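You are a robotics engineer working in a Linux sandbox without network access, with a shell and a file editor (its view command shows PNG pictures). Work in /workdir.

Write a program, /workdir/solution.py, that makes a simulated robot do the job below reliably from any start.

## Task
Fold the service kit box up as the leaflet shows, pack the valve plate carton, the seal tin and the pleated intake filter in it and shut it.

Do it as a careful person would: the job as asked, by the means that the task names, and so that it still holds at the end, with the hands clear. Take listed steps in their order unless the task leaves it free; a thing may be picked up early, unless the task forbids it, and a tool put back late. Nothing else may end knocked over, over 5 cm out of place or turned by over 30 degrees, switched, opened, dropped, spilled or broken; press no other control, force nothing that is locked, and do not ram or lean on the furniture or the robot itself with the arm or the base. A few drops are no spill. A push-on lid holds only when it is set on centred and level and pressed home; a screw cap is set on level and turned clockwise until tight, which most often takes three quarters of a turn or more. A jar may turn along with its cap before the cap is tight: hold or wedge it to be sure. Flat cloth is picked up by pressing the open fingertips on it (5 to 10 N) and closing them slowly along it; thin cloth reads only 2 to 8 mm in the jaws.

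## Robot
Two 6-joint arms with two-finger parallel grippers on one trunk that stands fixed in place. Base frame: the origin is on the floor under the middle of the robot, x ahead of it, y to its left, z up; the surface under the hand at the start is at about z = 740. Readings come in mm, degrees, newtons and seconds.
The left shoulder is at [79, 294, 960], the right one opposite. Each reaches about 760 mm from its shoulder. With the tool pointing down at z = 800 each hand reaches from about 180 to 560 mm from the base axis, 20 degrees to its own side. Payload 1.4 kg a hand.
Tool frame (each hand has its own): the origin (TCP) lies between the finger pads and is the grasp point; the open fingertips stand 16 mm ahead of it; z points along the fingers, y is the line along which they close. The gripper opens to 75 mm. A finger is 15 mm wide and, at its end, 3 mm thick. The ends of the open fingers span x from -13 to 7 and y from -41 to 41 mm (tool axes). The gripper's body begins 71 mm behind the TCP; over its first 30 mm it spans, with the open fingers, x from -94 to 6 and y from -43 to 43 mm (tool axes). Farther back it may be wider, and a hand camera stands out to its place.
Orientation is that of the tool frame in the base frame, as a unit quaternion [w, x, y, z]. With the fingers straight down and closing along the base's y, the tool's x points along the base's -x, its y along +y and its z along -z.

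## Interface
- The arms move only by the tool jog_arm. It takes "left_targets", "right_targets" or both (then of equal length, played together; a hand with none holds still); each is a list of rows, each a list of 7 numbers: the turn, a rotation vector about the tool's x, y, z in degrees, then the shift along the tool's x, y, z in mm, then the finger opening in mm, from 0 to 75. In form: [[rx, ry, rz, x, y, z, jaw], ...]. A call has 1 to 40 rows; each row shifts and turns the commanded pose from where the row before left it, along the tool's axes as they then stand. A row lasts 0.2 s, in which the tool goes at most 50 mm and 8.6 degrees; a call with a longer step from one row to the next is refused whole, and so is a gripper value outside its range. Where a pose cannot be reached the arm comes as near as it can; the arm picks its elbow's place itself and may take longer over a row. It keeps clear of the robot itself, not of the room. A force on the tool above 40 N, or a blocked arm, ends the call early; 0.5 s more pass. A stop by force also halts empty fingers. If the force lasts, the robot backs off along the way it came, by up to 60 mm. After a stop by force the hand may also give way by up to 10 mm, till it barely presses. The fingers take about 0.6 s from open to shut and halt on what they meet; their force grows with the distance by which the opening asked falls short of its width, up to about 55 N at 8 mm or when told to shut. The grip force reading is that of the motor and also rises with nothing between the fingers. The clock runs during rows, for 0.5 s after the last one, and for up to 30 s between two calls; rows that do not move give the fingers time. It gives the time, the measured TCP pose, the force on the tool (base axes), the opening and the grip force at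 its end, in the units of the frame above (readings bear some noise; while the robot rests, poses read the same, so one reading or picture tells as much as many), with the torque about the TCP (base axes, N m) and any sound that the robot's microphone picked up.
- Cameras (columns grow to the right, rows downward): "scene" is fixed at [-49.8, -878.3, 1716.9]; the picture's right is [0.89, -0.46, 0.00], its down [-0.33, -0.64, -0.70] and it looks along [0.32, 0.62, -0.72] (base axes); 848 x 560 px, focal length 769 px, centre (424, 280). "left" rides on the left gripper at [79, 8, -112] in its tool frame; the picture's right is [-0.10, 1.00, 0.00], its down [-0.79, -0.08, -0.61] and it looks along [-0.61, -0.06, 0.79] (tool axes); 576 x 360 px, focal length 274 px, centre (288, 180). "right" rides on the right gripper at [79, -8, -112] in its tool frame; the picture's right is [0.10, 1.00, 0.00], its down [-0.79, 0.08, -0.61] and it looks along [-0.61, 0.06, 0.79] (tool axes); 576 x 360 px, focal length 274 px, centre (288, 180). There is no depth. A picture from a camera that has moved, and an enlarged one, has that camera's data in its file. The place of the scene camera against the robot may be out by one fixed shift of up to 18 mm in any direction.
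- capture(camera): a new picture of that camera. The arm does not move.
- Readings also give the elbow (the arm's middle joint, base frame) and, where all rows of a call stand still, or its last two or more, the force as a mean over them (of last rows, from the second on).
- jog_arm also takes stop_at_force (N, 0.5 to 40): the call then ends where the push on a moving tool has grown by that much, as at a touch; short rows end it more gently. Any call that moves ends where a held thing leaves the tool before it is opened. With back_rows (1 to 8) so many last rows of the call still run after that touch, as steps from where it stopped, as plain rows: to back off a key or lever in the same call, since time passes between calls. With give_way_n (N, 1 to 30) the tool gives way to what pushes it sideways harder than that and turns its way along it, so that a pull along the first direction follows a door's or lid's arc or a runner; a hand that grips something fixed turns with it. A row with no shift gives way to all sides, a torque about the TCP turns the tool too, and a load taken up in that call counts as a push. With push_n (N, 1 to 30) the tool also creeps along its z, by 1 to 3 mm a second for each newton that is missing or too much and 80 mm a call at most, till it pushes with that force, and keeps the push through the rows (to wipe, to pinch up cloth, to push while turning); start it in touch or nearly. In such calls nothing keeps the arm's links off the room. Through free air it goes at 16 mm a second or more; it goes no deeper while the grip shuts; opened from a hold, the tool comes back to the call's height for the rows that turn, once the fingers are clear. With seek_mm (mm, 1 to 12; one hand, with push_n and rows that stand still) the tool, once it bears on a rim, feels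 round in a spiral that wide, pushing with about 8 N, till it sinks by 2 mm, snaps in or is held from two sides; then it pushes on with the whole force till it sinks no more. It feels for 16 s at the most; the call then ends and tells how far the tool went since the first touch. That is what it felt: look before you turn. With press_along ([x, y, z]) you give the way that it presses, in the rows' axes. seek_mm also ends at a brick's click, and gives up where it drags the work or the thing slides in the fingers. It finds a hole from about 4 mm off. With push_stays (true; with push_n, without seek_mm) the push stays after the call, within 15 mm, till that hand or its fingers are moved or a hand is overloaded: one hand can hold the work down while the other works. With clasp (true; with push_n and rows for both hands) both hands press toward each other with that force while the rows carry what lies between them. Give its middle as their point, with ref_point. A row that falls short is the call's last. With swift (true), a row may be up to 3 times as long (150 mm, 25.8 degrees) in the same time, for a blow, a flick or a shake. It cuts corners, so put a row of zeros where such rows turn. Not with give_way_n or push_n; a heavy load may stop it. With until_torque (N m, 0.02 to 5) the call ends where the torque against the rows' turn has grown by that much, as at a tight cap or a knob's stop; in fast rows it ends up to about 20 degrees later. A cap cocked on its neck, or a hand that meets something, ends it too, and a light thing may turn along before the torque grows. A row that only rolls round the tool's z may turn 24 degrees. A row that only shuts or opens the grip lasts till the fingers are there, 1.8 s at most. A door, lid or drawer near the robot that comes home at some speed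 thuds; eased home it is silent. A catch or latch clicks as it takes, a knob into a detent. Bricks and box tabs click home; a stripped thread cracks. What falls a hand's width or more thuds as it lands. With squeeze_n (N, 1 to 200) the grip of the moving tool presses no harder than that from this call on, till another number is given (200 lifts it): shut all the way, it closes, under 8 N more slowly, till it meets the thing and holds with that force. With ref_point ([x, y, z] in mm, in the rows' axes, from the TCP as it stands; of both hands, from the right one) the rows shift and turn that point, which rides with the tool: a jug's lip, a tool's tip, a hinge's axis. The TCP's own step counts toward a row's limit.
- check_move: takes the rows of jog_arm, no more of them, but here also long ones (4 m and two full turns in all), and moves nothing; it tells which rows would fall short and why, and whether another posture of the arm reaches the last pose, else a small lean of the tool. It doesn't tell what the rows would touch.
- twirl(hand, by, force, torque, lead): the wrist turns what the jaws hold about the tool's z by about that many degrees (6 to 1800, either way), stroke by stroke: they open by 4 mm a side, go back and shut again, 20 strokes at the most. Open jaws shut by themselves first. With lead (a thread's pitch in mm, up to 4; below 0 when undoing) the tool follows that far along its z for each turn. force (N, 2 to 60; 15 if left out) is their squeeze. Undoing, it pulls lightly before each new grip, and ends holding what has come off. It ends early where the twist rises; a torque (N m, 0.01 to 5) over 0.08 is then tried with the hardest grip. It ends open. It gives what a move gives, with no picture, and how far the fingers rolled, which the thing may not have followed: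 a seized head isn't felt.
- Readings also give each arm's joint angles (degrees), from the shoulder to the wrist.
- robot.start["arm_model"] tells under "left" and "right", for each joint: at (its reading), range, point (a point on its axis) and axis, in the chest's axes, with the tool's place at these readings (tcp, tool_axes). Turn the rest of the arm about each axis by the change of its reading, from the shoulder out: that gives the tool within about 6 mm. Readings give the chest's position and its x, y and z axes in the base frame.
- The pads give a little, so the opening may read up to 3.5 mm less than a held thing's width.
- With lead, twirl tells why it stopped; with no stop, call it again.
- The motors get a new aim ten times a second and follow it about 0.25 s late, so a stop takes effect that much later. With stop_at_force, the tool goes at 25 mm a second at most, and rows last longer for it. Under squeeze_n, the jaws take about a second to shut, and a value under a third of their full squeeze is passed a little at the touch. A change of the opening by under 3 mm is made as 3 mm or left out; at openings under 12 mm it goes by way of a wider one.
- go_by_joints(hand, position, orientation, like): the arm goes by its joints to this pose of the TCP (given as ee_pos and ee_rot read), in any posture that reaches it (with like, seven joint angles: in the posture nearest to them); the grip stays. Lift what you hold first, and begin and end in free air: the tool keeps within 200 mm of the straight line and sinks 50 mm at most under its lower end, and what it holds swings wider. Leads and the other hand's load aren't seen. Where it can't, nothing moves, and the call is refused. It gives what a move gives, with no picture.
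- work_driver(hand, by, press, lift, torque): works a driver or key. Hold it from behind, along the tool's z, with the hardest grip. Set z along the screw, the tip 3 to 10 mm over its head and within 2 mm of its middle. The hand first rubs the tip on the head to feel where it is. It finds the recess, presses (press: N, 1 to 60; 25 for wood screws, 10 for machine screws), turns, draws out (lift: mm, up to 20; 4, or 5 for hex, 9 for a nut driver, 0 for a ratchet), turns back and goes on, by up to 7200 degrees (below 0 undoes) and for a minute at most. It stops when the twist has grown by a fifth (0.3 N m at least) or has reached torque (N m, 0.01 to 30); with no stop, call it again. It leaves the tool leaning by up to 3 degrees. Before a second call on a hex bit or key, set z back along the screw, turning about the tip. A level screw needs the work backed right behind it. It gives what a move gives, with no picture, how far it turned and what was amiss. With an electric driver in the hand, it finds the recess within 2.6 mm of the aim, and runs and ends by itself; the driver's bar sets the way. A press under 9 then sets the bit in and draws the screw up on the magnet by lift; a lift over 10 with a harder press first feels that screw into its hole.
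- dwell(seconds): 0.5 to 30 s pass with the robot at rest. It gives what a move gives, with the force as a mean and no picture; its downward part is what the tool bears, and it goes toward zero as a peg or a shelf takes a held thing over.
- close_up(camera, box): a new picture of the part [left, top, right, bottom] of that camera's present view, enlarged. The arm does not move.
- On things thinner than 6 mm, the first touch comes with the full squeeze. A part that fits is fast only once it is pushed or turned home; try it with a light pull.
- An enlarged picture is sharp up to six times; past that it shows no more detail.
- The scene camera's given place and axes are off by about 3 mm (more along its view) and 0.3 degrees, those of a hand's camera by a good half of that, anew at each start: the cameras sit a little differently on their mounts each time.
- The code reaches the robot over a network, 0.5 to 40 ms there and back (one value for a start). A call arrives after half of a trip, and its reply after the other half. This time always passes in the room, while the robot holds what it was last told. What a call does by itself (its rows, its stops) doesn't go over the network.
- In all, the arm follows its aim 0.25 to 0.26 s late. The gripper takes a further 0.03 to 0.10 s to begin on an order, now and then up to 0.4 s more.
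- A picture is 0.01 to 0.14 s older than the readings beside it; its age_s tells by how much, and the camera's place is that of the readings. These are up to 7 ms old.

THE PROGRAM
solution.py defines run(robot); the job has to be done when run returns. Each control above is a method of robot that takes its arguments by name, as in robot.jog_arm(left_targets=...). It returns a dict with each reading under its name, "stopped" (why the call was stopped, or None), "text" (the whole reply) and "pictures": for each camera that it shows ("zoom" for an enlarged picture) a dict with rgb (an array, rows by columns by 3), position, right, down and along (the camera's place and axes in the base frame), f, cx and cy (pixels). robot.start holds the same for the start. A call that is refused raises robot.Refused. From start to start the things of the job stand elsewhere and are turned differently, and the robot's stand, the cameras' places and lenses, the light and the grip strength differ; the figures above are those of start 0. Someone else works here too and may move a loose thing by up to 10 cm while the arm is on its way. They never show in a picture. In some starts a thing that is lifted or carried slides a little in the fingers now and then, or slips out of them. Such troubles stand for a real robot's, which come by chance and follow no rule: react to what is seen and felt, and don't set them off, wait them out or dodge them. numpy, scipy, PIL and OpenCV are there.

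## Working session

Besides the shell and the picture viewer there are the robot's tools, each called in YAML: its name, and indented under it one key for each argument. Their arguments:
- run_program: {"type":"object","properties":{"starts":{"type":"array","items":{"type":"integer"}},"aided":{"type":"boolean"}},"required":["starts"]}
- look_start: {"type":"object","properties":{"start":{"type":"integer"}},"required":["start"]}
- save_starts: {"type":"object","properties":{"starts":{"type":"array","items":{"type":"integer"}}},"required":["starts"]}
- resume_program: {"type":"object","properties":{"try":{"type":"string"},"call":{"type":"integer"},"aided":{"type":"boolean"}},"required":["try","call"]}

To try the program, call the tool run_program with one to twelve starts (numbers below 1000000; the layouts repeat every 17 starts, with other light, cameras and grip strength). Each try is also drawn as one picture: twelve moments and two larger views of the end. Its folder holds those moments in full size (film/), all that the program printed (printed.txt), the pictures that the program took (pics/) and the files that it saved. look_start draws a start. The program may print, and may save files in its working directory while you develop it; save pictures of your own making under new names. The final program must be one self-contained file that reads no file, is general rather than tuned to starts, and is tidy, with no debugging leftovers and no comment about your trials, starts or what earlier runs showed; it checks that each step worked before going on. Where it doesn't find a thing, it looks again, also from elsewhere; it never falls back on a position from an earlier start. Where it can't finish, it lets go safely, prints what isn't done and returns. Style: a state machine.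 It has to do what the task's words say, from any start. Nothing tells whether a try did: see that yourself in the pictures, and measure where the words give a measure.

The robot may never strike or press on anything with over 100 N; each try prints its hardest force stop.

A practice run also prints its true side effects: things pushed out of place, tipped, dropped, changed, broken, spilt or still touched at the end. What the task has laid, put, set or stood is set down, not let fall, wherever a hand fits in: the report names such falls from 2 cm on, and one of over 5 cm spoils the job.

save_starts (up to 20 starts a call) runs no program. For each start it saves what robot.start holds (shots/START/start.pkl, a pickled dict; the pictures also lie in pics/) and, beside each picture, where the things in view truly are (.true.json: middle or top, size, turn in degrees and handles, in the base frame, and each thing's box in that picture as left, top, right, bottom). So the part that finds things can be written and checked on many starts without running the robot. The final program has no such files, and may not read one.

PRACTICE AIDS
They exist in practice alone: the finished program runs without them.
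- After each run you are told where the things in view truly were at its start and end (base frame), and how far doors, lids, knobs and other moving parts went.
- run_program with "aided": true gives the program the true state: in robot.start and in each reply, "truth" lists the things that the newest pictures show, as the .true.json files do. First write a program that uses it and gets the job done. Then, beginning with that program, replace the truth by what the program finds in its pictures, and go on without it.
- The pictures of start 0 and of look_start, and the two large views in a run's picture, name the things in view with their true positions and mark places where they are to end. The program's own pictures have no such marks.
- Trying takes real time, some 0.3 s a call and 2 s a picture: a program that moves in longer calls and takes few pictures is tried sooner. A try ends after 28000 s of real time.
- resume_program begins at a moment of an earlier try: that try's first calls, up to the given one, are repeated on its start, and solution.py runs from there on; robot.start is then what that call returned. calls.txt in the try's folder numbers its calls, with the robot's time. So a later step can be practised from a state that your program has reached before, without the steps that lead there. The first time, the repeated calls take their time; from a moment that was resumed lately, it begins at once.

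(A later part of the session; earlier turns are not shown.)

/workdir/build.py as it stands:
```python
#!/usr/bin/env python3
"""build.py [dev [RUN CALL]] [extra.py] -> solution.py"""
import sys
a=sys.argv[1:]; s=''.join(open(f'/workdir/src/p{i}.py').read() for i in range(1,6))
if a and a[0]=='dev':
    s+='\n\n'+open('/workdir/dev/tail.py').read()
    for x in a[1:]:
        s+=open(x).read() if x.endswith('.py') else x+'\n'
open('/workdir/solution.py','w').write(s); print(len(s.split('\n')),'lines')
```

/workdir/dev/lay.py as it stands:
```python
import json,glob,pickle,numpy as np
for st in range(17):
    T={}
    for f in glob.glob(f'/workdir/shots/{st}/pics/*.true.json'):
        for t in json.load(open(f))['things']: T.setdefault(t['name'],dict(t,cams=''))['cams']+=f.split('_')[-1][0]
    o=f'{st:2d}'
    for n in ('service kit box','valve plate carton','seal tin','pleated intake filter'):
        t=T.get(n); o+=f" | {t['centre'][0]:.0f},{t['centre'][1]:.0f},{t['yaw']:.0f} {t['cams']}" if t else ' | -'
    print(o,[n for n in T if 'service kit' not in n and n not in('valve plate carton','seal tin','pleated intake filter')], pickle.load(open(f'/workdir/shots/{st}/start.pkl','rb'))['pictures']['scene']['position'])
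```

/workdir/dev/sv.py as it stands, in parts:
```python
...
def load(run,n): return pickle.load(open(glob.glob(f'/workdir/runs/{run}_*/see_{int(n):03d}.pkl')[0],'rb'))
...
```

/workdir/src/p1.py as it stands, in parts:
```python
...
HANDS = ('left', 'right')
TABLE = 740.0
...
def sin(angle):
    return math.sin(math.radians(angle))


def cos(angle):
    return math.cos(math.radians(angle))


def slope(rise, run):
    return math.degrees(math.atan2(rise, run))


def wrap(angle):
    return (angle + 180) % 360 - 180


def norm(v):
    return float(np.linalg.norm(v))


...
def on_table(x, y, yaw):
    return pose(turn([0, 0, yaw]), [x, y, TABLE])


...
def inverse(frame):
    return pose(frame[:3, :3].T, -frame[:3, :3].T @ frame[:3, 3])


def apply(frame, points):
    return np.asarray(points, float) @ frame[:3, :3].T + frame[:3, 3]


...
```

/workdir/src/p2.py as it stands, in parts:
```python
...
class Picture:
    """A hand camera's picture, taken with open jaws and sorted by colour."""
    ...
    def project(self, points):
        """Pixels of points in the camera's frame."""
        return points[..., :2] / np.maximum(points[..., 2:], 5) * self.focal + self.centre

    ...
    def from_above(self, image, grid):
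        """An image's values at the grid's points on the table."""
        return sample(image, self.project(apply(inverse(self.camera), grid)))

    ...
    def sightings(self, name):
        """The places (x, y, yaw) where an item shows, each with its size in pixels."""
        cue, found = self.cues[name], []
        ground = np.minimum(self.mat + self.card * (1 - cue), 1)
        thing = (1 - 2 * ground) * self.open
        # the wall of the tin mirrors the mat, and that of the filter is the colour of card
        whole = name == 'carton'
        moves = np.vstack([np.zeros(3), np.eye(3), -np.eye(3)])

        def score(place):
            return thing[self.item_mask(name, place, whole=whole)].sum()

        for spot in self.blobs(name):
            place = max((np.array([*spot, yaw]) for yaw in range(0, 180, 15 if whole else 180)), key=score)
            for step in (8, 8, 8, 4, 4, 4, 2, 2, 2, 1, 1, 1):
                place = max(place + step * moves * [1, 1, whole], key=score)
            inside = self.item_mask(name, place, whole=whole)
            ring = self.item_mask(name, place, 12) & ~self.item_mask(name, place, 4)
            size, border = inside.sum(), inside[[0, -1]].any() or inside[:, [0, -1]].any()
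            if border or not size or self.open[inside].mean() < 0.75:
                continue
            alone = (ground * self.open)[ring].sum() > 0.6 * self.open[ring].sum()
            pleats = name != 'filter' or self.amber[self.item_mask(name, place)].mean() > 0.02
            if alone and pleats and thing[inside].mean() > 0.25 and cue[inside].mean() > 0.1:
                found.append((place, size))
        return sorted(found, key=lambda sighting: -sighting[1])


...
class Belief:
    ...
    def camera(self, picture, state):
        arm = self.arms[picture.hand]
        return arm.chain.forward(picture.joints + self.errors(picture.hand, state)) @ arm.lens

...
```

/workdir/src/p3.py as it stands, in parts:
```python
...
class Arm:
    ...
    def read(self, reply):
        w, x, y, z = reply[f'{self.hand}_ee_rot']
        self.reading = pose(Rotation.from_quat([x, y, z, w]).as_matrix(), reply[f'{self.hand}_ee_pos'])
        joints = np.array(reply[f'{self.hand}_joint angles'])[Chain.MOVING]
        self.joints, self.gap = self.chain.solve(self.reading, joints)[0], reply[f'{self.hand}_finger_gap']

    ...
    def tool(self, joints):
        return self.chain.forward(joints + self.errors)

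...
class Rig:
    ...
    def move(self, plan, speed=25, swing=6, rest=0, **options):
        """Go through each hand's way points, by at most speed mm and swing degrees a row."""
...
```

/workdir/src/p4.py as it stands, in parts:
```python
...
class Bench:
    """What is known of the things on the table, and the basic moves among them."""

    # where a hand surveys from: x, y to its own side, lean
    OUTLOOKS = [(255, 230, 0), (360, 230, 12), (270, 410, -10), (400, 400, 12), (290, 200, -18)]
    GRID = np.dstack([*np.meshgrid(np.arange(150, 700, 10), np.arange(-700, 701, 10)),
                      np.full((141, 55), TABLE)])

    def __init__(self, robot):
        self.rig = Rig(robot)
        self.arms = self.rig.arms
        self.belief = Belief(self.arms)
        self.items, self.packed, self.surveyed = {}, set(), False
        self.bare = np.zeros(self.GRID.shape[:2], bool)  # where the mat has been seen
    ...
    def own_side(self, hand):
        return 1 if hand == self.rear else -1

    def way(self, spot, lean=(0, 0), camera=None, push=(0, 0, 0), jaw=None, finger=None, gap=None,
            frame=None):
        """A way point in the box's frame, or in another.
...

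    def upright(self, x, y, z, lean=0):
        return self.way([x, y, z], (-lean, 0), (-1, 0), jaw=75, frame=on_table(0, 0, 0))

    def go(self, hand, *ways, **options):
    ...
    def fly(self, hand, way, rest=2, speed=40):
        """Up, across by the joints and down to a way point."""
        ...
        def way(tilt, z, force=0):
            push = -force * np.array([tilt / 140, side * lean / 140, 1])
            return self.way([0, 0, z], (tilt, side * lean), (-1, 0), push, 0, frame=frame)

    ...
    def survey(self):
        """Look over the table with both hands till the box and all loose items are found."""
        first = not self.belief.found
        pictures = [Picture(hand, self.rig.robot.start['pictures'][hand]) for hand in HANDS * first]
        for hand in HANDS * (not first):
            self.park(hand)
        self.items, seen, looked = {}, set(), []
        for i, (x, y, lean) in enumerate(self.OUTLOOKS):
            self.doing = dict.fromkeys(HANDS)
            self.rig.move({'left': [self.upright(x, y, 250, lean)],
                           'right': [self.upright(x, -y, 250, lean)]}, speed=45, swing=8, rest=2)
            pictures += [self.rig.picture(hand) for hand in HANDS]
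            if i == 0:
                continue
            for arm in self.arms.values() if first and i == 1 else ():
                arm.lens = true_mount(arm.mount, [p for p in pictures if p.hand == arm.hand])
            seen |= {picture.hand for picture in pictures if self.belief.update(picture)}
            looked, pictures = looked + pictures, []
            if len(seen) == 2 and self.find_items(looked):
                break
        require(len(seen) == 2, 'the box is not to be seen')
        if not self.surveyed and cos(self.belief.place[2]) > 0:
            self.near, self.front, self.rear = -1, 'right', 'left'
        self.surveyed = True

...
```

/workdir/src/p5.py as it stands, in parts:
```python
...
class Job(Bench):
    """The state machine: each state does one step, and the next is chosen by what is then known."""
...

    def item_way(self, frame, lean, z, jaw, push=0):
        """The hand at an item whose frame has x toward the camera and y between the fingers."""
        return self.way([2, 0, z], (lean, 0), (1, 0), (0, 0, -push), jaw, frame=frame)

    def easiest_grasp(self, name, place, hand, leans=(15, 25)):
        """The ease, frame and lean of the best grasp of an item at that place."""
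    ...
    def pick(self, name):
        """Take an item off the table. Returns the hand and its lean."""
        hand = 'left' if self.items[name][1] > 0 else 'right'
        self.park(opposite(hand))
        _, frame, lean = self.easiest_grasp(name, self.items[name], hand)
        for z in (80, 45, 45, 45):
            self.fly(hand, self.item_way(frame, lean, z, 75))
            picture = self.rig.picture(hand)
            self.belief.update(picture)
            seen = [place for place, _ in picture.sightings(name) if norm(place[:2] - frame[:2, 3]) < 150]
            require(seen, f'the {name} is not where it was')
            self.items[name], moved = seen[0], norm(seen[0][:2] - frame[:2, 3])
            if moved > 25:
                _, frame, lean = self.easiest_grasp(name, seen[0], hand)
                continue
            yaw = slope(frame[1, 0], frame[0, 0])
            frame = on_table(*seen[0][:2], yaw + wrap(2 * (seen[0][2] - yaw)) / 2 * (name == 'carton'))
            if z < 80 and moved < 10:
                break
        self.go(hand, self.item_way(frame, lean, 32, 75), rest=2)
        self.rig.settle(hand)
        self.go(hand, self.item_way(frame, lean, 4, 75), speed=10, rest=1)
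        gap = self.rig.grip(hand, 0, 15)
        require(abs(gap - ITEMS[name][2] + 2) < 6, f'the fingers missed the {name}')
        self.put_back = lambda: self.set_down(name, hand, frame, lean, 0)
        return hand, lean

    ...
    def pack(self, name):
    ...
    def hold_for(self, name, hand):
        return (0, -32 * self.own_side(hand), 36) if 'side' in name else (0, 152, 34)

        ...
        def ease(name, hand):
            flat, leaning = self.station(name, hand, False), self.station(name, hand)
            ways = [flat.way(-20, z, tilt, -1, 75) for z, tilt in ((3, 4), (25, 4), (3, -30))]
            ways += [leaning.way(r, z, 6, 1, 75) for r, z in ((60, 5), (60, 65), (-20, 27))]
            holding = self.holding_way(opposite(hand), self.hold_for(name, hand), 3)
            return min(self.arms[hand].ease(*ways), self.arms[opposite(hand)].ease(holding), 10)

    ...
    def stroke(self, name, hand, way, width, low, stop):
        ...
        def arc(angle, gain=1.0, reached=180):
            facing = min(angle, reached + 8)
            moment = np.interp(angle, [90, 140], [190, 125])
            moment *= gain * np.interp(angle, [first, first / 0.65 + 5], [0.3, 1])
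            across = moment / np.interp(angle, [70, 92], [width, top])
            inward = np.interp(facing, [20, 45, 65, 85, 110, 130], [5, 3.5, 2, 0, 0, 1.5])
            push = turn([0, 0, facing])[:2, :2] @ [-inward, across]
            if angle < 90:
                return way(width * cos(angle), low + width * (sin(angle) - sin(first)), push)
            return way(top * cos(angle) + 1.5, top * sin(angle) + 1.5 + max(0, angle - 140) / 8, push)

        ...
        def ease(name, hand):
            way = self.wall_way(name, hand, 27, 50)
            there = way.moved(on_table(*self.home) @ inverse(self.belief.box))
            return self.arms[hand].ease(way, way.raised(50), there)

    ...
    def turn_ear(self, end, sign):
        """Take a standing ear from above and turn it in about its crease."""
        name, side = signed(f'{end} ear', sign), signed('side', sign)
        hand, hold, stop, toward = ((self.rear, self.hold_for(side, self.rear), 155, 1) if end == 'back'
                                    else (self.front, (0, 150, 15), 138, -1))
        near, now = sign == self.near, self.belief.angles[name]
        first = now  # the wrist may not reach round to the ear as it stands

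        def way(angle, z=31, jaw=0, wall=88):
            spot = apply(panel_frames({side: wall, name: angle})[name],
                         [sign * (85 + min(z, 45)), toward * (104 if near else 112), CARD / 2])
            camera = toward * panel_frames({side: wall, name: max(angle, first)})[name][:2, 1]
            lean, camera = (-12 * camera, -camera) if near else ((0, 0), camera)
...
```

View /workdir/v/a.png

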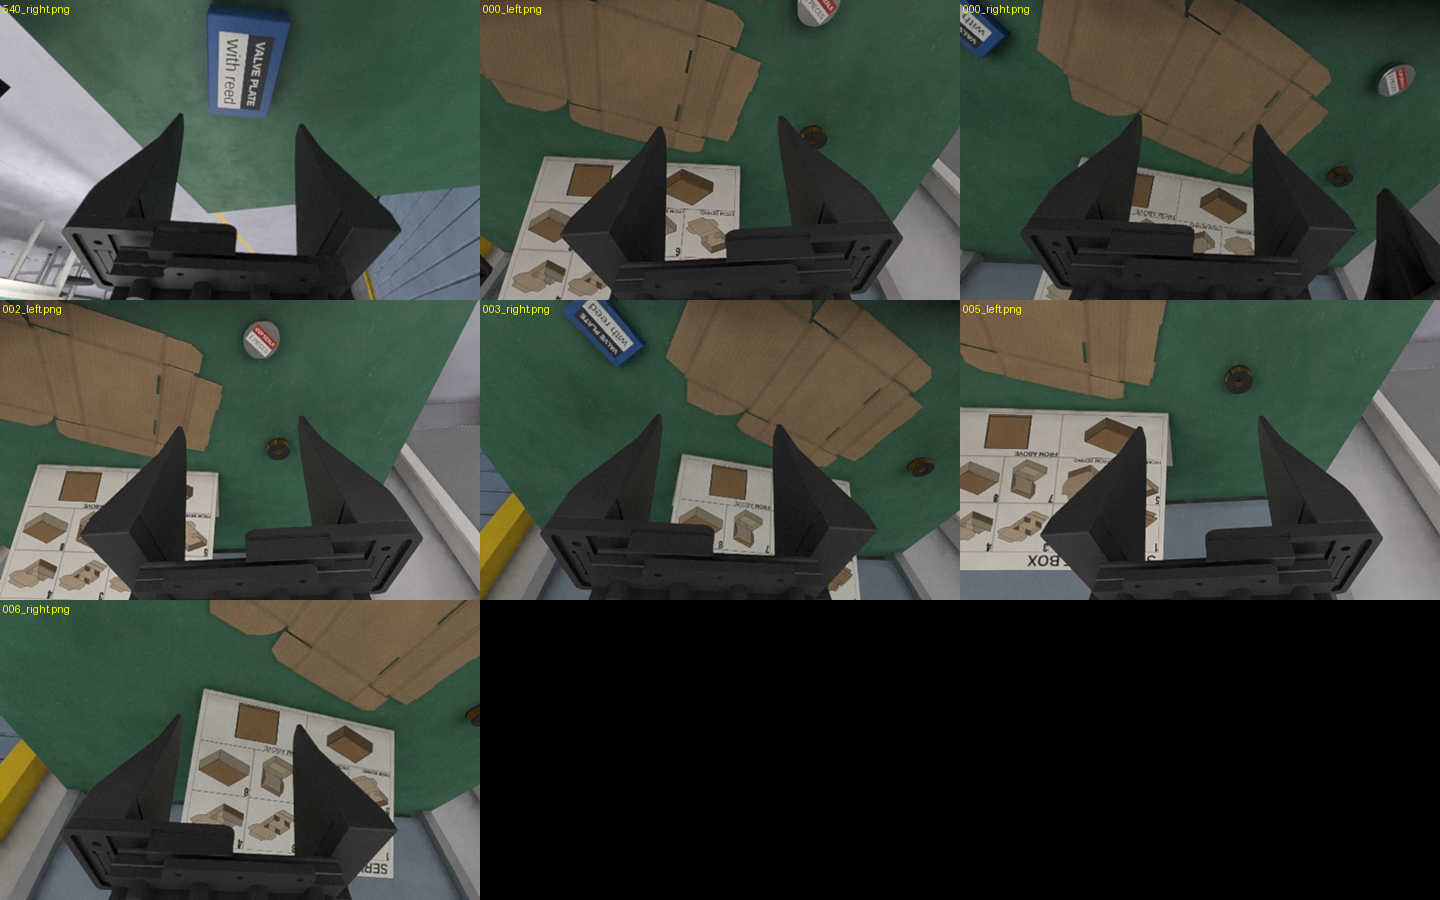

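```bash
cd /workdir; awk '/^== 261 /,/^== 431 /' runs/076_start11/log.txt | grep -vE "pry:12(78|80|81|82)|hold:98[678]|park" | cut -c1-130 | sed -e 's/ g3[56] / /' -e 's/stroke:/s/' | awk 'NR<48 && /pry:1291/ && !/=(2[5-9]|3.)/ {next} {print}'
```

```text
== 261 t=439 pry wing- left
 263 pry:1275 l[-56,203,25] e[-3,3,-0] g75 |
  look 264 l 134/0 box5,-1,-0
 270 pry:1284 grip l[-55,197,3] e[-1,-3,0] f[4,0,-20] g71 |
 276 pry:1291 l[-55,198,3] e[-1,-2,0] f[4,0,-25] g66 | wing-=26
 277 pry:1291 l[-55,197,3] e[-1,-3,0] f[4,0,-25] g65 | wing-=31
 278 pry:1291 l[-55,197,4] e[0,-3,1] f[4,0,-25] g64 | wing-=37
 279 pry:1293 wait |
 280 pry:1296 l[-47,198,23] e[3,-2,-2] g75 | wing-=14
== 280 t=468 pry wing+ left
 281 pry:1275 l[56,199,24] e[3,-1,-1] g75 |
  look 282 l 121/1 box5,-1,0 wing-=14(14)
 288 pry:1284 grip l[54,198,4] e[0,-2,1] f[-4,0,-20] g69 |
 294 pry:1291 l[50,198,2] e[-7,-2,-1] f[-4,0,-25] g62 | wing+=26
 295 pry:1291 l[50,198,2] e[-7,-2,-1] f[-4,0,-25] g62 | wing+=31
 296 pry:1291 l[50,199,2] e[-8,-1,-1] f[-4,0,-25] g61 | wing+=36
 297 pry:1293 wait |
 298 pry:1296 l[59,196,27] e[6,-4,2] g75 | wing+=14
== 298 t=491 pry flap left
 299 pry:1275 l[-2,226,24] e[-2,1,-1] g75 |
  look 300 l 104/0 box5,0,0 wing+=14(14)
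 306 pry:1284 grip l[0,224,4] e[0,-2,1] f[0,-4,-20] g71 |
 312 pry:1291 l[0,224,5] e[0,-2,2] f[0,-4,-25] g66 | flap=25
 313 pry:1291 l[0,224,5] e[0,-2,2] f[0,-4,-25] g65 | flap=32
 314 pry:1291 l[0,223,5] e[0,-3,2] f[0,-4,-25] g64 | flap=37
 315 pry:1293 wait |
 316 pry:1296 l[1,220,21] e[1,-1,-4] g75 | flap=15
== 316 t=518 fold wing- left
 317 fold:1306 l[-130,214,66] e[-2,2,-2] |
  look 319 r 102/0 box6,-1,-0 flap=14(15)
 322 hold:989 r[-8,154,1] e[-8,2,-2] f[0,5,-20] g0 |
 323 fold:1306 l[-131,209,66] e[-2,-1,-2] |
  look 324 l 205/0 box6,-2,-0
 325 s1332 l[-149,215,4] e[-20,3,-3] | wing-=0
 329 s1335 l[-120,213,5] e[1,1,-2] f[5,0,0] | wing-=7
 330 s1339 l[-116,212,18] e[0,0,-2] f[6,0,3] | wing-=26
 331 s1339 l[-113,212,22] e[-3,0,-3] f[6,0,2] | wing-=33
 332 s1339 l[-109,213,28] e[-4,1,-2] f[6,0,1] | wing-=44
 333 s1339 l[-106,212,32] e[-6,0,-1] f[6,0,1] | wing-=51
 334 s1339 l[-104,213,33] e[-10,1,-2] f[5,0,0] | wing-=54
 335 s1339 l[-85,211,39] e[7,-1,3] f[6,0,1] | wing-=85
 336 s1345 wait | wing-=99
 337 s1349 l[-123,210,71] e[0,-2,1] | wing-=51
  look 338 l 200/0 box7,-2,-0 wing-=50(51)
 339 s1332 l[-115,210,20] e[1,-2,1] |
 341 s1335 l[-103,213,19] e[5,1,-0] f[3,0,-1] | wing-=58
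 342 s1339 l[-86,211,25] e[10,-1,-1] f[4,0,-0] | wing-=83
 343 s1339 l[-75,212,26] e[4,0,-2] f[7,0,0] | wing-=107
 344 s1339 l[-70,212,23] e[0,0,-1] f[5,0,-2] | wing-=123
 345 s1339 l[-65,212,19] e[-1,0,-1] f[3,0,-4] | wing-=140
 346 s1339 l[-63,212,15] e[-2,0,-2] f[2,0,-4] | wing-=156
 347 s1339 l[-62,212,11] e[-3,0,-2] f[1,0,-5] | wing-=165
 348 s1339 l[-61,212,9] e[-4,0,-0] f[0,0,-5] | wing-=172
 349 s1339 l[-61,212,9] e[-4,0,1] f[0,0,-6] |
 350 s1345 wait |
 351 s1349 l[-84,210,70] e[1,-2,0] | wing-=101
  look 352 l 210/0 box6,-3,0 wing-=103(101)
== 352 t=570 fold wing+ left
 353 fold:1306 l[128,214,70] e[0,2,2] |
  look 354 l 232/0 box6,-3,0
 355 s1332 l[135,211,8] e[6,-1,2] |
 359 s1335 l[118,211,5] e[-3,-1,-2] f[-5,0,0] | wing+=11
 360 s1339 l[112,210,19] e[-3,-2,-1] f[-6,0,2] | wing+=32
 361 s1339 l[108,211,25] e[1,-1,-4] f[-6,0,1] | wing+=44
 362 s1339 l[100,210,31] e[1,-2,-2] f[-6,0,1] | wing+=58
 363 s1339 l[90,211,34] e[-2,-1,-2] f[-5,0,0] | wing+=76
 364 s1345 wait | wing+=83
 365 s1349 l[123,210,63] e[-1,-2,-7] | wing+=43
  look 366 l 216/0 box6,-2,0 wing+=43(43)
 367 s1332 l[120,212,16] e[1,0,0] |
 368 s1335 l[107,211,8] e[-4,-1,-7] f[-4,0,-1] |
 369 s1339 l[89,210,19] e[-11,-2,-5] f[-5,0,-0] | wing+=73
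 370 s1339 l[79,210,21] e[-4,-2,-7] f[-7,0,1] | wing+=91
 371 s1339 l[77,210,21] e[2,-2,-6] f[-6,0,-1] | wing+=100
 372 s1339 l[76,211,20] e[6,-1,-5] f[-5,0,-2] |
 373 s1339 l[74,211,20] e[4,-1,-5] f[-6,0,-2] | wing+=109
 374 s1339 l[68,211,17] e[0,-1,-6] f[-7,0,-3] | wing+=132
 375 s1339 l[67,211,15] e[5,-1,-3] f[-3,0,-5] | wing+=142
 376 s1339 l[66,211,14] e[7,-1,-2] f[-2,0,-5] | wing+=148
 377 s1339 l[64,211,12] e[5,-1,-3] f[-2,0,-5] | wing+=157
 378 s1339 l[63,211,8] e[5,-1,-4] f[-2,0,-6] | wing+=168
 379 s1339 l[64,211,8] e[6,-1,-2] f[-1,0,-6] | wing+=171
 380 s1345 wait |
 381 s1349 l[83,211,66] e[-2,-1,-4] | wing+=100
  look 382 l 130/1 box5,-2,-1 wing+=104(100)
== 382 t=608 fold flap left
 383 fold:1306 l[-3,297,64] e[-3,-3,-4] |
  look 384 l 73/0 box6,-1,-1
 385 s1332 l[-3,299,3] e[-3,-1,-0] |
 389 s1335 l[2,287,4] e[2,-6,0] f[0,-5,-0] |
 390 s1339 l[1,281,16] e[1,-5,-0] f[0,-6,2] | flap=33
 391 s1339 l[1,273,26] e[1,-5,0] f[0,-6,1] | flap=52
 392 s1339 l[1,260,31] e[1,-4,-1] f[0,-5,0] | flap=72
 393 s1345 wait |
 394 s1349 l[-1,296,69] e[-1,0,-1] | flap=38
  look 395 l 69/0 box5,-1,-1 flap=37(38)
 396 s1332 l[0,296,10] e[0,2,-2] |
 398 s1335 l[-3,276,11] e[-3,-10,-2] f[0,-4,-1] | flap=41
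 399 s1339 l[-5,262,19] e[-5,-13,-3] f[0,-5,0] | flap=63
 400 s1339 l[-4,249,23] e[-4,-6,-6] f[0,-6,1] | flap=96
 401 s1345 wait |
 402 s1349 l[-1,291,67] e[-1,1,-3] | flap=51
  look 403 l 77/0 box5,-1,-1 flap=50(51)
== 403 t=638 tip
 405 tip:1534 l[0,-72,81] e[0,-4,6] g50 |
  look 406 l 86/0 box7,-1,-1
 407 tip:1535 l[3,-71,30] e[3,-3,5] g50 |
 408 tip:1536 grip l[2,-70,26] e[2,-2,1] g9 |
 409 tip:1537 grip l[2,-70,26] e[2,-2,1] g9 |
 410 tip:1542 l[2,118,-4] e[2,6,-4] f[0,2,-5] g9 | top=87 back=6 box=376,39,749,3
 411 tip:1542 l[2,113,-5] e[2,11,-5] f[0,2,-6] g9 | back=20 box=375,48,766,3
 412 tip:1542 l[1,109,-4] e[1,13,-4] f[0,2,-8] g9 | back=34 box=374,59,782,3
 413 tip:1542 l[1,108,-4] e[1,14,-4] f[0,3,-9] g9 | back=50 box=374,74,796,3
 414 tip:1542 l[1,106,-3] e[1,12,-3] f[0,3,-9] g9 | back=67 box=373,92,807,3
 415 tip:1543 wait |
 416 tip:1545 l[8,191,-7] e[8,-5,-7] f[0,0,-2] g9 | back=28 box=383,27,742,3
 417 tip:1546 l[7,-71,27] e[7,-3,2] g9 |
 418 tip:1548 grip l[5,-69,27] e[5,-1,2] g50 |
 419 tip:1549 l[3,-65,86] e[3,3,-4] g50 |
  look 420 l 96/0 box4,-1,-0 back=29(28)
== 420 t=670 pack carton items [('carton', '312,-492,69'), ('tin', '570,280,0'), ('filter', '450,380,0')]
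 422 pick:1181 r[-99,-513,79] e[1,0,-1] g75 |
  look 423 r FAILED 0/0 box4,-1,-0
TROUBLE 423 the carton is not where it was
 424 withdraw:1140 r[-99,-513,79] e[1,0,-1] g75 |
 426 survey:1011 l[-123,210,245] e[-2,0,-5] g75 r[-145,-248,249] e[-1,2,-1] g75 |
 429 survey:1011 l[-18,202,246] e[-2,-2,-4] g75 r[-38,-255,253] e[1,0,3] g75 |
  look 431 l 356/0 box6,-2,-0
  look 431 r 214/0 box6,-2,-0
  look 431 l 215/0 box6,-1,0
  look 431 r 133/0 box7,-2,-0
== 431 t=690 pack carton items [('carton', '313,-492,67'), ('tin', '563,282,0'), ('filter', '450,378,0')]
```

```bash
cd /workdir; python dev/lay.py; cat dev/vt.py; cat dev/dry.py
```

```text
 0 | 354,42,173 srl | 424,-407,165 srl | - | 465,257,-92 srl [] [ -49.8 -878.3 1716.9]
 1 | 353,-59,165 srl | 449,-418,100 srl | 325,203,-12 srl | 482,158,-19 srl [] [ 139.8  660.  1125. ]
 2 | 328,17,-162 srl | 322,-381,70 srl | 227,267,28 srl | 412,248,58 srl [] [ 120.1  746.9 1091.5]
 3 | 418,14,-178 srl | 608,-255,-49 srl | 483,266,86 srl | 422,343,15 srl [] [ -20.6 1219.1 1914.6]
 4 | 529,46,-164 srl | 410,-447,-93 srl | 461,317,-37 srl | 580,330,173 srl [] [ 178.4  157.9 1854.3]
 5 | 403,43,177 srl | 317,-491,-99 srl | 386,296,155 srl | 474,399,150 srl [] [  83.3 1087.2 1536. ]
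 6 | 384,-87,168 srl | 414,-471,103 srl | 338,272,96 srl | 457,211,125 srl [] [ -41.3 -791.4 1230.3]
 7 | 354,-6,158 srl | 268,-383,-140 srl | 272,253,45 srl | 493,283,-54 srl [] [ -13.4 -622.5 1552.9]
 8 | 467,-16,166 srl | 529,-448,149 srl | 359,323,-147 srl | 512,214,-92 srl [] [ 239.8 -321.4 1757.7]
 9 | 318,-4,164 srl | 433,-431,-84 srl | 223,225,145 srl | 423,209,-81 srl [] [ 237.9 1159.7 1914.4]
10 | 280,-128,-179 srl | 223,-487,178 srl | 355,180,101 srl | 445,178,-106 srl [] [-181.3 -160.5 2097.4]
11 | 397,-147,-31 srl | 313,-492,-112 srl | 488,253,-161 srl | 261,148,-36 srl [] [  13.9  -43.3 1767.7]
12 | 389,83,180 srl | 466,-392,-173 srl | 345,322,12 srl | 435,335,116 srl [] [  77.3  -42.9 1748.5]
13 | 315,-67,-6 srl | 510,-363,-6 srl | 539,183,-40 srl | 357,286,142 srl [] [  82.    45.5 2074.6]
14 | 420,-27,-153 srl | 523,-523,-40 srl | 357,250,-17 srl | 434,339,108 srl [] [   6.7 -776.1 1412.5]
15 | 455,34,154 srl | 340,-411,-173 srl | 300,337,-147 srl | 535,376,-46 srl [] [ 129.3 -137.4 1811.6]
16 | 459,-34,-178 srl | 540,-422,66 srl | 525,221,13 srl | 608,147,64 srl [] [ 220.5 -215.  1727.2]
# offline vision test on survey pickles / start pictures
import sys,pickle,glob,time,json
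exec(''.join(open(f'/workdir/src/p{i}.py').read() for i in (1,2)))
np.set_printoptions(precision=1,suppress=True,linewidth=170)
class A:
    def __init__(s,start,h):
        s.chain=Chain(start,h); w,x,y,z=start[h+'_ee_rot']; T=pose(Rotation.from_quat([x,y,z,w]).as_matrix(),start[h+'_ee_pos'])
        s.joints=s.last_seen=s.chain.solve(T,s.chain.zero)[0]; s.mount=inverse(T)@Picture(h,start['pictures'][h]).read; s.errors=np.zeros(6); s.lens=s.mount
NAMES={'carton':'valve plate carton','tin':'seal tin','filter':'pleated intake filter'}
def test(tag,start,pics,truth):
    arms={h:A(start,h) for h in HANDS}; b=Belief(arms); t=truth['service kit box']; print('==',tag)
    for h in HANDS: arms[h].lens=true_mount(arms[h].mount,[Picture(h,d) for g,d in pics if g==h])
    for h,d in pics:
        t0=time.time(); p=Picture(h,d); ok=b.update(p); r,w=p.agreement(*b.view(p,b.state)); t1=time.time()
        o=f'{h[0]} {int(ok)} {r.sum()}/{w.sum()} box err {np.r_[b.place[:2]-t["centre"][:2],wrap(b.place[2]-t["yaw"])]} {t1-t0:.1f}s'
        for n in ITEMS:
            F=p.sightings(n); f=F and F[0]; o+=' +%d'%(len(F)-1) if len(F)>1 else ''
            if f and NAMES[n] in truth: tt=truth[NAMES[n]]; o+=f' {n} {(f[0][:2]-tt["centre"][:2]).round()}'+(f'{(f[0][2]-tt["yaw"]+90)%180-90:.0f}' if n=='carton' else '')
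        print(o,f'{time.time()-t1:.1f}s')
if __name__=='__main__':
  if sys.argv[1]=='s':
    for f in sorted(glob.glob('/workdir/runs/074*/survey.pkl')): test(f,*pickle.load(open(f,'rb')))
  else:
    for st in range(17):
        s=pickle.load(open(f'/workdir/shots/{st}/start.pkl','rb')); T={t['name']:t for t in json.load(open(f'/workdir/shots/{st}/pics/000_scene.true.json'))['things']}
        test(st,s,[(h,s['pictures'][h]) for h in HANDS[::-1]],T)
# dry run of solution.py (dev build) on ideal kinematics: dry.py START [dx dy]
import sys,os,json,pickle
os.makedirs('/tmp/dry',exist_ok=True); os.chdir('/tmp/dry')
exec(open('/workdir/solution.py').read())
class Fake:
    Refused=KeyError
    def __init__(s,st):
        s.start=pickle.load(open(f'/workdir/shots/{st}/start.pkl','rb')); s.t=0; s.warn={}
        s.start['truth']=[t for f in glob.glob(f'/workdir/shots/{st}/pics/*.true.json') for t in json.load(open(f))['things']]
    def bind(s,job): s.g=job; s.T={h:a.command.copy() for h,a in job.arms.items()}; s.q={h:a.joints.copy() for h,a in job.arms.items()}; s.jaw={h:a.jaw for h,a in job.arms.items()}
    def reply(s):
        r={'text':'','stopped':None,'clock':s.t,'pictures':{}}
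        for h in HANDS:
            a=s.g.arms[h]; w=a.wanted; T=a.chain.forward(w); x,y,z,k=Rotation.from_matrix(T[:3,:3]).as_quat(); q=np.zeros(7); q[Chain.MOVING]=w
            r.update({h+'_ee_pos':T[:3,3],h+'_ee_rot':[k,x,y,z],h+'_joint angles':q,h+'_finger_gap':s.jaw[h] or 55})
        return r
    def jog_arm(s,left_targets=None,right_targets=None,**kw):
        R={h:r for h,r in zip(HANDS,(left_targets,right_targets)) if r}; worst={}
        for i in range(len(next(iter(R.values())))):
            for h,rows in R.items():
                r=rows[i]; assert norm(r[:3])<8.6 and norm(r[3:6])<50; s.T[h]=s.T[h]@pose(turn(r[:3]),r[3:6]); s.jaw[h]=r[6]; k=s.g.arms[h].chain; s.q[h],e=k.solve(s.T[h],s.q[h])
                m=np.minimum(s.q[h]-k.low,k.high-s.q[h])
                if m.min()<3: worst[h[0]+f' J{m.argmin()+1}']=1
                if s.q[h][2]<30: worst[h[0]+' J3']=min(round(s.q[h][2]),worst.get(h[0]+' J3',99))
                x,y,z=apply(s.T[h],Arm.BULK[:,:3]).T; c=np.linalg.norm(np.maximum([x-158,abs(y)-436,abs(z-848)-23],0),axis=0)-Arm.BULK[:,3]
                if c.min()<10: worst[h[0]+' plate']=min(round(c.min()),worst.get(h[0]+' plate',99))
            d=min(norm(apply(s.T['left'],[-43.6,0,-a])-apply(s.T['right'],[-43.6,0,-b])) for a in (170,240) for b in (170,240))
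            if d<165: worst['guard']=min(round(d),worst.get('guard',999))
            s.t+=.2
        s.t+=.5
        if worst:
            out('   !!',worst)
            for k,v in worst.items(): key=(LAST[0],k); s.warn[key]=min(v,s.warn.get(key,999))
        return s.reply()
    def dwell(s,seconds): s.t+=seconds; return s.reply()
    def capture(s,camera): r=s.reply(); r['pictures'][camera]=s.start['pictures'][camera]; return r
    def close_up(s,**k): return s.reply()
LAST=['']
def require(ok,why):
    if not ok and ('reach' in why or 'get to' in why): raise Trouble(why)
def upd(s,p):
    p.joints=s.arms[p.hand].joints
    if not s.found: t=Dev.truth['service kit box']; s.state[s.PLACE]=*np.add(t['centre'][:2],OFF),t['yaw']; s.found=True
    return True
def sight(s,name):
    t=Dev.truth.get(LONG[name],dict(centre=[350,300],yaw=0)); return [(Dev.job.items.get(name,np.array([*t['centre'][:2],t['yaw']])),100)]
def nx(s,real=Job.next_state):
    st=real(s); LAST[0]=st and ' '.join(map(str,[st[0].__name__,*st[1:]])); s.bare[8:55,:]=s.bare[55:115,:]=True; SEQ.append(LAST[0]); return st
Belief.update=upd; Picture.sightings=sight; true_mount=lambda m,p:m; Job.next_state=nx; Arm.GIVE=0; Arm.learn_friction=lambda s,b:None
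OFF=[float(x) for x in sys.argv[2:4]] or [0,0]
for st in sys.argv[1].split(','):
    Dev.n=0; Dev.truth={}; Dev.shown={}; Dev.states=0; SEQ=[]; f=Fake(st); print('==',st,end=' '); run(f)
    print('  ',[x for x in SEQ if x and re.match('move|drag|pry side',x)]); print('  ',' ; '.join(f'{a}: {b} {v}' for (a,b),v in f.warn.items()))
```

```bash
cd /workdir; cat > dev/cov.py <<'E'
import pickle
exec(''.join(open(f'/workdir/src/p{i}.py').read() for i in range(1,6)))
class R: start=pickle.load(open('/workdir/shots/6/start.pkl','rb')); Refused=KeyError
j=Job(R); arm=j.arms['left']; pic=Picture('left',R.start['pictures']['left'])
G=np.dstack([*np.meshgrid(np.arange(170,680,20),np.arange(-20,640,20)),np.full((33,26),TABLE+15)])
def cover(x,y,lean,yaw,z=250):
    fr=on_table(x,y,yaw); w=j.way([0,0,z],(-lean,0),(-1,0),jaw=75,frame=fr); e=arm.ease(w)
    pic.camera=w.tool@arm.mount; ok=np.ones(G.shape[:2],bool)
    for a in range(0,360,60): ok&=pic.from_above(pic.open,G+[40*cos(a),40*sin(a),0])>.9
    ok&=np.linalg.norm(G-pic.camera[:3,3],axis=2)<560
    return e,ok
def show(m): print('\n'.join(''.join('.123456789'[v] for v in r) for r in m.T[::-2,::-1]))
base=[(255,230,0,0),(360,230,12,0)]; m=sum(cover(*b)[1].astype(int) for b in base); print([round(cover(*b)[0]) for b in base]); show(m)
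C={k:cover(*k) for k in itertools.product((260,320,380,440),(140,230,320,410),(-10,0,12),(-70,0,45,80))}; C={k:v for k,v in C.items() if v[0]>12}
for i in range(4):
    k=max(C,key=lambda k:(C[k][1]*(.3**m)).sum()); m=m+C[k][1]; print(k,round(C[k][0])); show(m)
E
python dev/cov.py
```

```text
[6, 17]
.................11111111........
.................1111111.........
.....11111.......22222221........
...11111111......22222221......11
..1111111111111.1222222211..11111
....22211111111111222222111111111
..1112222111111111222222111111111
..111111111.......111111111111122
...11111111111..111111111...11111
....11111111111111111111111111111
.......11111111111111111111111111
............................11111
.................................
(440, 320, 12, 0) 13
.1111........111122211111....1...
1111111......11112221111..111111.
111112222211111113333323211111111
111222222221111113333333211111122
112222222222222123333333221122222
....22211111111111223333222222211
..1112222111111111222222111111111
..111111111.......111111111111122
...11111111111..111111111...11111
....11111111111111111111111111111
.......11111111111111111111111111
............................11111
.................................
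(260, 320, 12, 0) 15
.1111........111122211111....1...
1111111......11112221111..111111.
111112222211122224443323211111111
111222222221122224443333211111122
113322222222233234443333221122222
111133211111122222333333222333311
112223333112122222332222122222222
112222222221111111222222222222233
111222222222221122222222211122222
....11111122222222222222222222221
.......11111111111111111111112111
............................11111
.................................
(320, 410, 12, 80) 12
.1112111111..111122211111....1...
112222211111.11112221111..111111.
111223333322222224443323211111111
111233333332122224443333211111122
113323333333233234443333221122222
111134322221122222333333222333311
223334444222122222332222122222222
223333333321111111222222222222233
222333333222221122222222211122222
111122222122222222222222222222221
..1111121111111111111111111112111
..111111....................11111
1111111..........................
(320, 230, 12, -70) 13
.1112111111..1111222222221...1...
112222211111.1111233222211221111.
111223333322222224454434322111111
111233333332122224454444321111122
113323333333233234444444321122222
111134322221122222334444322333312
223334444222122222332333233233333
223333333321111111222333333333344
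222333333222221122222233322233333
111122222122222222222233333333321
..1111121111111111111112222223111
..111111...............1111122111
1111111.................11111111.
```

```bash
cd /workdir; python - <<'E'
import re
s=open('dev/cov.py').read()
s=s.replace("fr=on_table(x,y,yaw); w=j.way([0,0,z],(-lean,0),(-1,0),jaw=75,frame=fr)","w=j.way([x,y,z],(-lean,0),(-cos(yaw),-sin(yaw)),jaw=75,frame=on_table(0,0,0))")
s=s.replace("(260,320,380,440),(140,230,320,410),(-10,0,12),(-70,0,45,80))}","(260,320,400),(140,230,320,410),(0,12),(-70,0,50,90),(200,250))}").replace("v[0]>12","v[0]>9").replace("show(m)\nC","\nC").replace("print(k,round(C[k][0])); show(m)","print(k,round(C[k][0])); i%2 and show(m)")
open('dev/cov.py','w').write(s)
E
python dev/cov.py
```

```text
[6, 17]
(320, 230, 12, 50, 250) 18
(320, 320, 12, 0, 200) 25
............111112221222211......
.............11112221222111111111
11...11111111211133323332111111..
11121112222112221333333321111.121
112222122222233234433333221222222
111133321122233333433333232222222
.12223333211233333444344222222222
..2222222221112222333322222222222
...111111111222233332222211121111
....11122222222222111111111111111
.11111122222222211111111111111111
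.1111111111111..............11111
.......11111.....................
(400, 410, 12, -70, 250) 18
(400, 410, 12, 50, 250) 15
.1111...1111333223332322211......
1111111.1122232223331222111111111
2211122223333422244323443111111..
12232223344334442344444432111.121
112233233344455345544444332222222
111134432244444444544444343322222
.12224444322344444544344222222222
113333333222223332333322222222222
111222211111333343332222211121111
111121122222333333211111111111111
122111122222333322222211111111111
.111111111111211111111111...11111
.......11111..1111111111111......
```

```bash
cd /workdir; sed -i '/^base=/,$d' dev/cov.py; cat >> dev/cov.py <<'E'
near=(G[...,0]<260)&(G[...,1]>60)&(G[...,1]<520)
C={k:cover(*k) for k in itertools.product((260,300,340),(100,140,200,260),(0,6,12),(50,70,90),(200,250))}
for k in sorted(C,key=lambda k:-(C[k][1]&near).sum()*(C[k][0]>7))[:6]: print(k,round(C[k][0]),(C[k][1]&near).sum(),near.sum())
show(C[max(C,key=lambda k:(C[k][1]&near).sum()*(C[k][0]>7))][1].astype(int))
E
python dev/cov.py
```

```text
(260, 100, 12, 50, 250) 15 70 110
(300, 100, 6, 50, 250) 11 70 110
(300, 140, 6, 50, 250) 12 70 110
(260, 140, 12, 50, 250) 15 67 110
(300, 100, 6, 50, 200) 22 66 110
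(300, 100, 0, 50, 200) 17 64 110
.................................
.................................
............................11111
..................11........11111
...............111111.......11111
.............11111111111.11111111
...............111111111111111111
..................1111111111111..
.....................11111111....
.....................111111......
...................111111........
........111111111111111..........
.......111111111111111...........
```

```bash
cd /workdir
python - <<'E'
def sub(f,a,b,n=1):
    s=open(f).read(); assert s.count(a)>=1,(f,a); open(f,'w').write(s.replace(a,b) if n==0 else s.replace(a,b,n))
sub('src/p4.py',"""    # where a hand surveys from: x, y to its own side, lean
    OUTLOOKS = [(255, 230, 0), (360, 230, 12), (270, 410, -10), (400, 400, 12), (290, 200, -18)]
""","""    # where a hand surveys from: x, y to its own side, lean, how far it looks to its own side
    OUTLOOKS = [(255, 230, 4, 0), (360, 230, 12, 0), (300, 160, 6, 50), (330, 330, 14, 0),
                (400, 410, 12, 50), (400, 410, 12, -70)]
""")
sub('src/p4.py',"""    def upright(self, x, y, z, lean=0):
        return self.way([x, y, z], (-lean, 0), (-1, 0), jaw=75, frame=on_table(0, 0, 0))
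""","""    def upright(self, x, y, z, lean=0, yaw=0):
        return self.way([x, y, z], (-lean, 0), (-cos(yaw), -sin(yaw)), jaw=75, frame=on_table(0, 0, 0))
""")
sub('src/p4.py',"""        for i, (x, y, lean) in enumerate(self.OUTLOOKS):
            self.doing = dict.fromkeys(HANDS)
            self.rig.move({'left': [self.upright(x, y, 250, lean)],
                           'right': [self.upright(x, -y, 250, lean)]}, speed=45, swing=8, rest=2)
""","""        for i, (x, y, lean, yaw) in enumerate(self.OUTLOOKS):
            self.doing = dict.fromkeys(HANDS)
            with contextlib.suppress(Trouble):
                self.rig.move({'left': [self.upright(x, y, 250, lean, yaw)],
                               'right': [self.upright(x, -y, 250, lean, -yaw)]}, 45, 8, rest=2)
""")
sub('src/p5.py',"return (0, -32 * self.own_side(hand), 36) if 'side' in name else (0, 152, 34)","return (24 * self.near, -30 * self.own_side(hand), 33) if 'side' in name else (0, 152, 34)")
sub('src/p5.py',"""            moment = np.interp(angle, [90, 140], [190, 125])
            moment *= gain * np.interp(angle, [first, first / 0.65 + 5], [0.3, 1])
            across = moment / np.interp(angle, [70, 92], [width, top])
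            inward = np.interp(facing, [20, 45, 65, 85, 110, 130], [5, 3.5, 2, 0, 0, 1.5])
""","""            wound = np.interp(angle, [first, first / 0.65 + 5], [0.1, 1])
            moment = gain * wound * np.interp(angle, [90, 140], [190, 125])
            across = moment / np.interp(angle, [70, 92], [width, top])
            inward = np.interp(facing, [20, 45, 65, 85, 110, 130], [5, 3.5, 2, 0, 0, 1.5])
            inward *= 1 if first < 28 else wound
""")
sub('src/p5.py',"""    def item_way(self, frame, lean, z, jaw, push=0):
        \"\"\"The hand at an item whose frame has x toward the camera and y between the fingers.\"\"\"
        return self.way([2, 0, z], (lean, 0), (1, 0), (0, 0, -push), jaw, frame=frame)
""","""    def item_way(self, frame, lean, z, jaw, push=0, back=0):
        \"\"\"The hand at an item whose frame has x toward the camera and y between the fingers.\"\"\"
        return self.way([2 + back, 0, z], (lean, 0), (1, 0), (0, 0, -push), jaw, frame=frame)
""")
sub('src/p5.py',"self.fly(hand, self.item_way(frame, lean, z, 75))\n            picture","self.fly(hand, self.item_way(frame, lean, z, 75, back=(z - 25) * sin(lean)))\n            picture")
sub('src/p2.py',"""            size, border = inside.sum(), inside[[0, -1]].any() or inside[:, [0, -1]].any()
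            if border or not size or self.open[inside].mean() < 0.75:
                continue
""","""            middle = self.project(apply(inverse(self.camera) @ on_table(*place), [0, 0, 10]))
            size, margin = inside.sum(), min(*middle, *(self.shape[::-1] - middle))
            if not size or margin < 0.3 * math.sqrt(size) or self.open[inside].mean() < 0.75:
                continue
""")
E
python dev/vt.py a | grep -v "^==" | sed -e 's/box err//' -e 's/ [0-9.]*s//g' | cut -c1-130 | grep -E "\+|[0-9]{2}\." ; python build.py dev; python dev/dry.py 6,7,11,10,13,0 2>&1 | cut -c1-420
```

```text
r 1 196/0  [ 5.6 -1.1 -3.1] carton [-16.  -7.]-2 filter [14. -9.]
r 1 177/0  [-9.3 -3.8  0.3] carton [-7. -4.]0 filter [-12.  -6.]
l 1 232/0  [ 6.6 -2.9 -5.2] carton [-25. -11.]-3 tin [28. -2.]
r 1 279/0  [-0.9 -3.1 -2.7] carton [-18.  -4.]-2 filter [  8. -10.]
r 1 264/0  [-10.8   2.1  -0.3] filter [-13.  -2.]
l 1 288/0  [-6.  -0.3 -2. ] carton [-11.  -3.]-11 filter [ 2. -1.]
r 1 232/0  [16.2 -0.8  0.6] filter [11. -4.]
l 1 144/0  [11.4  5.5  1.8]
l 1 189/0  [ 7.3 -7.  -3.2] tin [20. -8.] filter [ 26. -12.]
r 1 204/0  [-16.8   6.4   6.3] carton [24.  9.]7
l 1 211/0  [-1.2  4.9  1.7] tin [-11.   2.]
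r 1 225/0  [10.   0.2 -2.3] tin [17. -1.] filter [17. -8.]
l 1 187/0  [-3.4  2.8  1.1] tin [-10.  -1.] filter [-10.   2.]
r 1 182/0  [ 3.5 -2.4  1.6] carton [15. -2.]1 filter [-4. -2.]
r 1 179/0  [-22.9   0.8   6.8]
r 1 267/0  [21.4 -8.2 -5.3] carton [-20. -15.]11 filter [ 41. -16.]
r 1 148/0  [ 2.4 -5.   2.5] carton [13. 11.]16
l 1 178/0  [ 1.4 -3.   2.5] carton [-1. -3.]-90 filter [-17.  -2.]
r 1 286/0  [-10.2   6.8   1.2] carton [2. 8.]-1
r 1 258/0  [-12.  -11.5  -2.6] filter [  3. -20.]
l 1 235/0  [ -4.6 -15.4  -4. ] tin [16. -6.]
1723 lines
== 6 end: calls 423 clock 626.6000000000058 states 27
   ['move_aside filter', 'pry side- right', 'drag side- right', 'pry side+ right']
   roll: guard 163 ; seat: guard 159 ; fold wing+ right: r plate 8 ; shut: r J4 1
== 7 end: calls 422 clock 624.3000000000055 states 27
   ['move_aside carton', 'pry side- right', 'drag side- right', 'pry side+ right']
   move_aside carton: r plate -3 ; roll: guard 163 ; seat: guard 159 ; fold wing+ right: r plate 8 ; shut: r J4 1
== 11 end: calls 439 clock 663.2000000000114 states 28
   ['move_aside tin', 'move_aside filter', 'pry side+ right', 'drag side+ right', 'pry side- left']
   roll: guard 163 ; seat: guard 159 ; fold wing- left: l plate 8 ; shut: l J4 1
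== 10 end: calls 437 clock 654.2000000000095 states 28
   ['move_aside tin', 'move_aside filter', 'pry side- right', 'drag side- right', 'pry side+ right']
   fold side- right: l plate -5 ; drag side- right: l plate -5 ; roll: guard 163 ; seat: guard 159 ; fold wing+ right: r plate 8 ; shut: r J4 1
== 13 end: calls 438 clock 654.1000000000093 states 28
   ['move_aside tin', 'move_aside filter', 'pry side+ right', 'drag side+ left', 'pry side- left']
   fold side+ right: l plate 7 ; drag side+ left: l plate 8 ; roll: guard 163 ; seat: guard 159 ; fold wing- left: l plate 8 ; shut: l J4 1
== 0 end: calls 422 clock 622.7000000000053 states 27
   ['move_aside filter', 'pry side- left', 'drag side- right', 'pry side+ right']
   roll: guard 163 ; seat: guard 159 ; fold wing+ right: r plate 8 ; shut: r J4 1
```

```bash
cd /workdir; cat > dev/ed.py <<'E'
def sub(f,a,b,n=1):
    f=f'/workdir/src/p{f}.py' if isinstance(f,int) else f
    s=open(f).read(); assert s.count(a)>=1,(f,a); open(f,'w').write(s.replace(a,b) if n==0 else s.replace(a,b,n))
E
python - <<'E'
exec(open('dev/ed.py').read())
sub(5,"return (24 * self.near, -30 * self.own_side(hand), 33) if 'side' in name else (0, 152, 34)","return (8 * self.near, -32 * self.own_side(hand), 26) if 'side' in name else (0, 152, 34)")
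sub(5,"""        hand, hold, stop, toward = ((self.rear, self.hold_for(side, self.rear), 155, 1) if end == 'back'
""","""        hand, hold, stop, toward = ((self.rear, (24 * self.near, -30, 33), 155, 1) if end == 'back'
""")
sub(5,"""            if moved > 25:
                _, frame, lean = self.easiest_grasp(name, seen[0], hand)
                continue
            yaw = slope(frame[1, 0], frame[0, 0])
            frame = on_table(*seen[0][:2], yaw + wrap(2 * (seen[0][2] - yaw)) / 2 * (name == 'carton'))
            if z < 80 and moved < 10:
""","""            yaw = slope(frame[1, 0], frame[0, 0])
            turned = wrap(2 * (seen[0][2] - yaw)) / 2 * (name == 'carton')
            frame = on_table(*seen[0][:2], yaw + turned)
            if moved > 25 or abs(turned) > 15:
                _, frame, lean = self.easiest_grasp(name, seen[0], hand)
            elif z < 80 and moved < 10:
""")
E
python build.py dev; python dev/dry.py 6,7,11,10,13,0,8,15 2>&1 | cut -c1-420 | grep -v "^   \[" | sed -e 's/roll: guard 163 ; seat: guard 159 ;//'
```

```text
1723 lines
== 6 end: calls 430 clock 640.600000000008 states 27
    fold wing+ right: r plate 8 ; shut: r J4 1
== 7 end: calls 429 clock 637.9000000000077 states 27
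   move_aside carton: r plate -3 ;  fold wing+ right: r plate 8 ; shut: r J4 1
== 11 end: calls 446 clock 677.6000000000139 states 28
    fold wing- left: l plate 8 ; shut: l J4 1
== 10 end: calls 444 clock 668.0000000000119 states 28
   drag side- right: guard 155 ;  fold wing+ right: r plate 8 ; shut: r J4 1
== 13 end: calls 445 clock 668.1000000000122 states 28
    fold wing- left: l plate 8 ; shut: l J4 1
== 0 end: calls 429 clock 636.1000000000073 states 27
    fold wing+ right: r plate 8 ; shut: r J4 1
== 8 end: calls 439 clock 657.7000000000102 states 28
   turn_ear front 1: l J6 1 ; roll: guard 164 ; seat: guard 159 ; fold wing+ right: r plate 8 ; shut: r J4 1
== 15 end: calls 425 clock 642.1000000000082 states 27
   turn_ear front 1: l J6 1 ; roll: guard 164 ; seat: guard 159 ; fold wing+ right: r plate 8 ; shut: r J4 1
```

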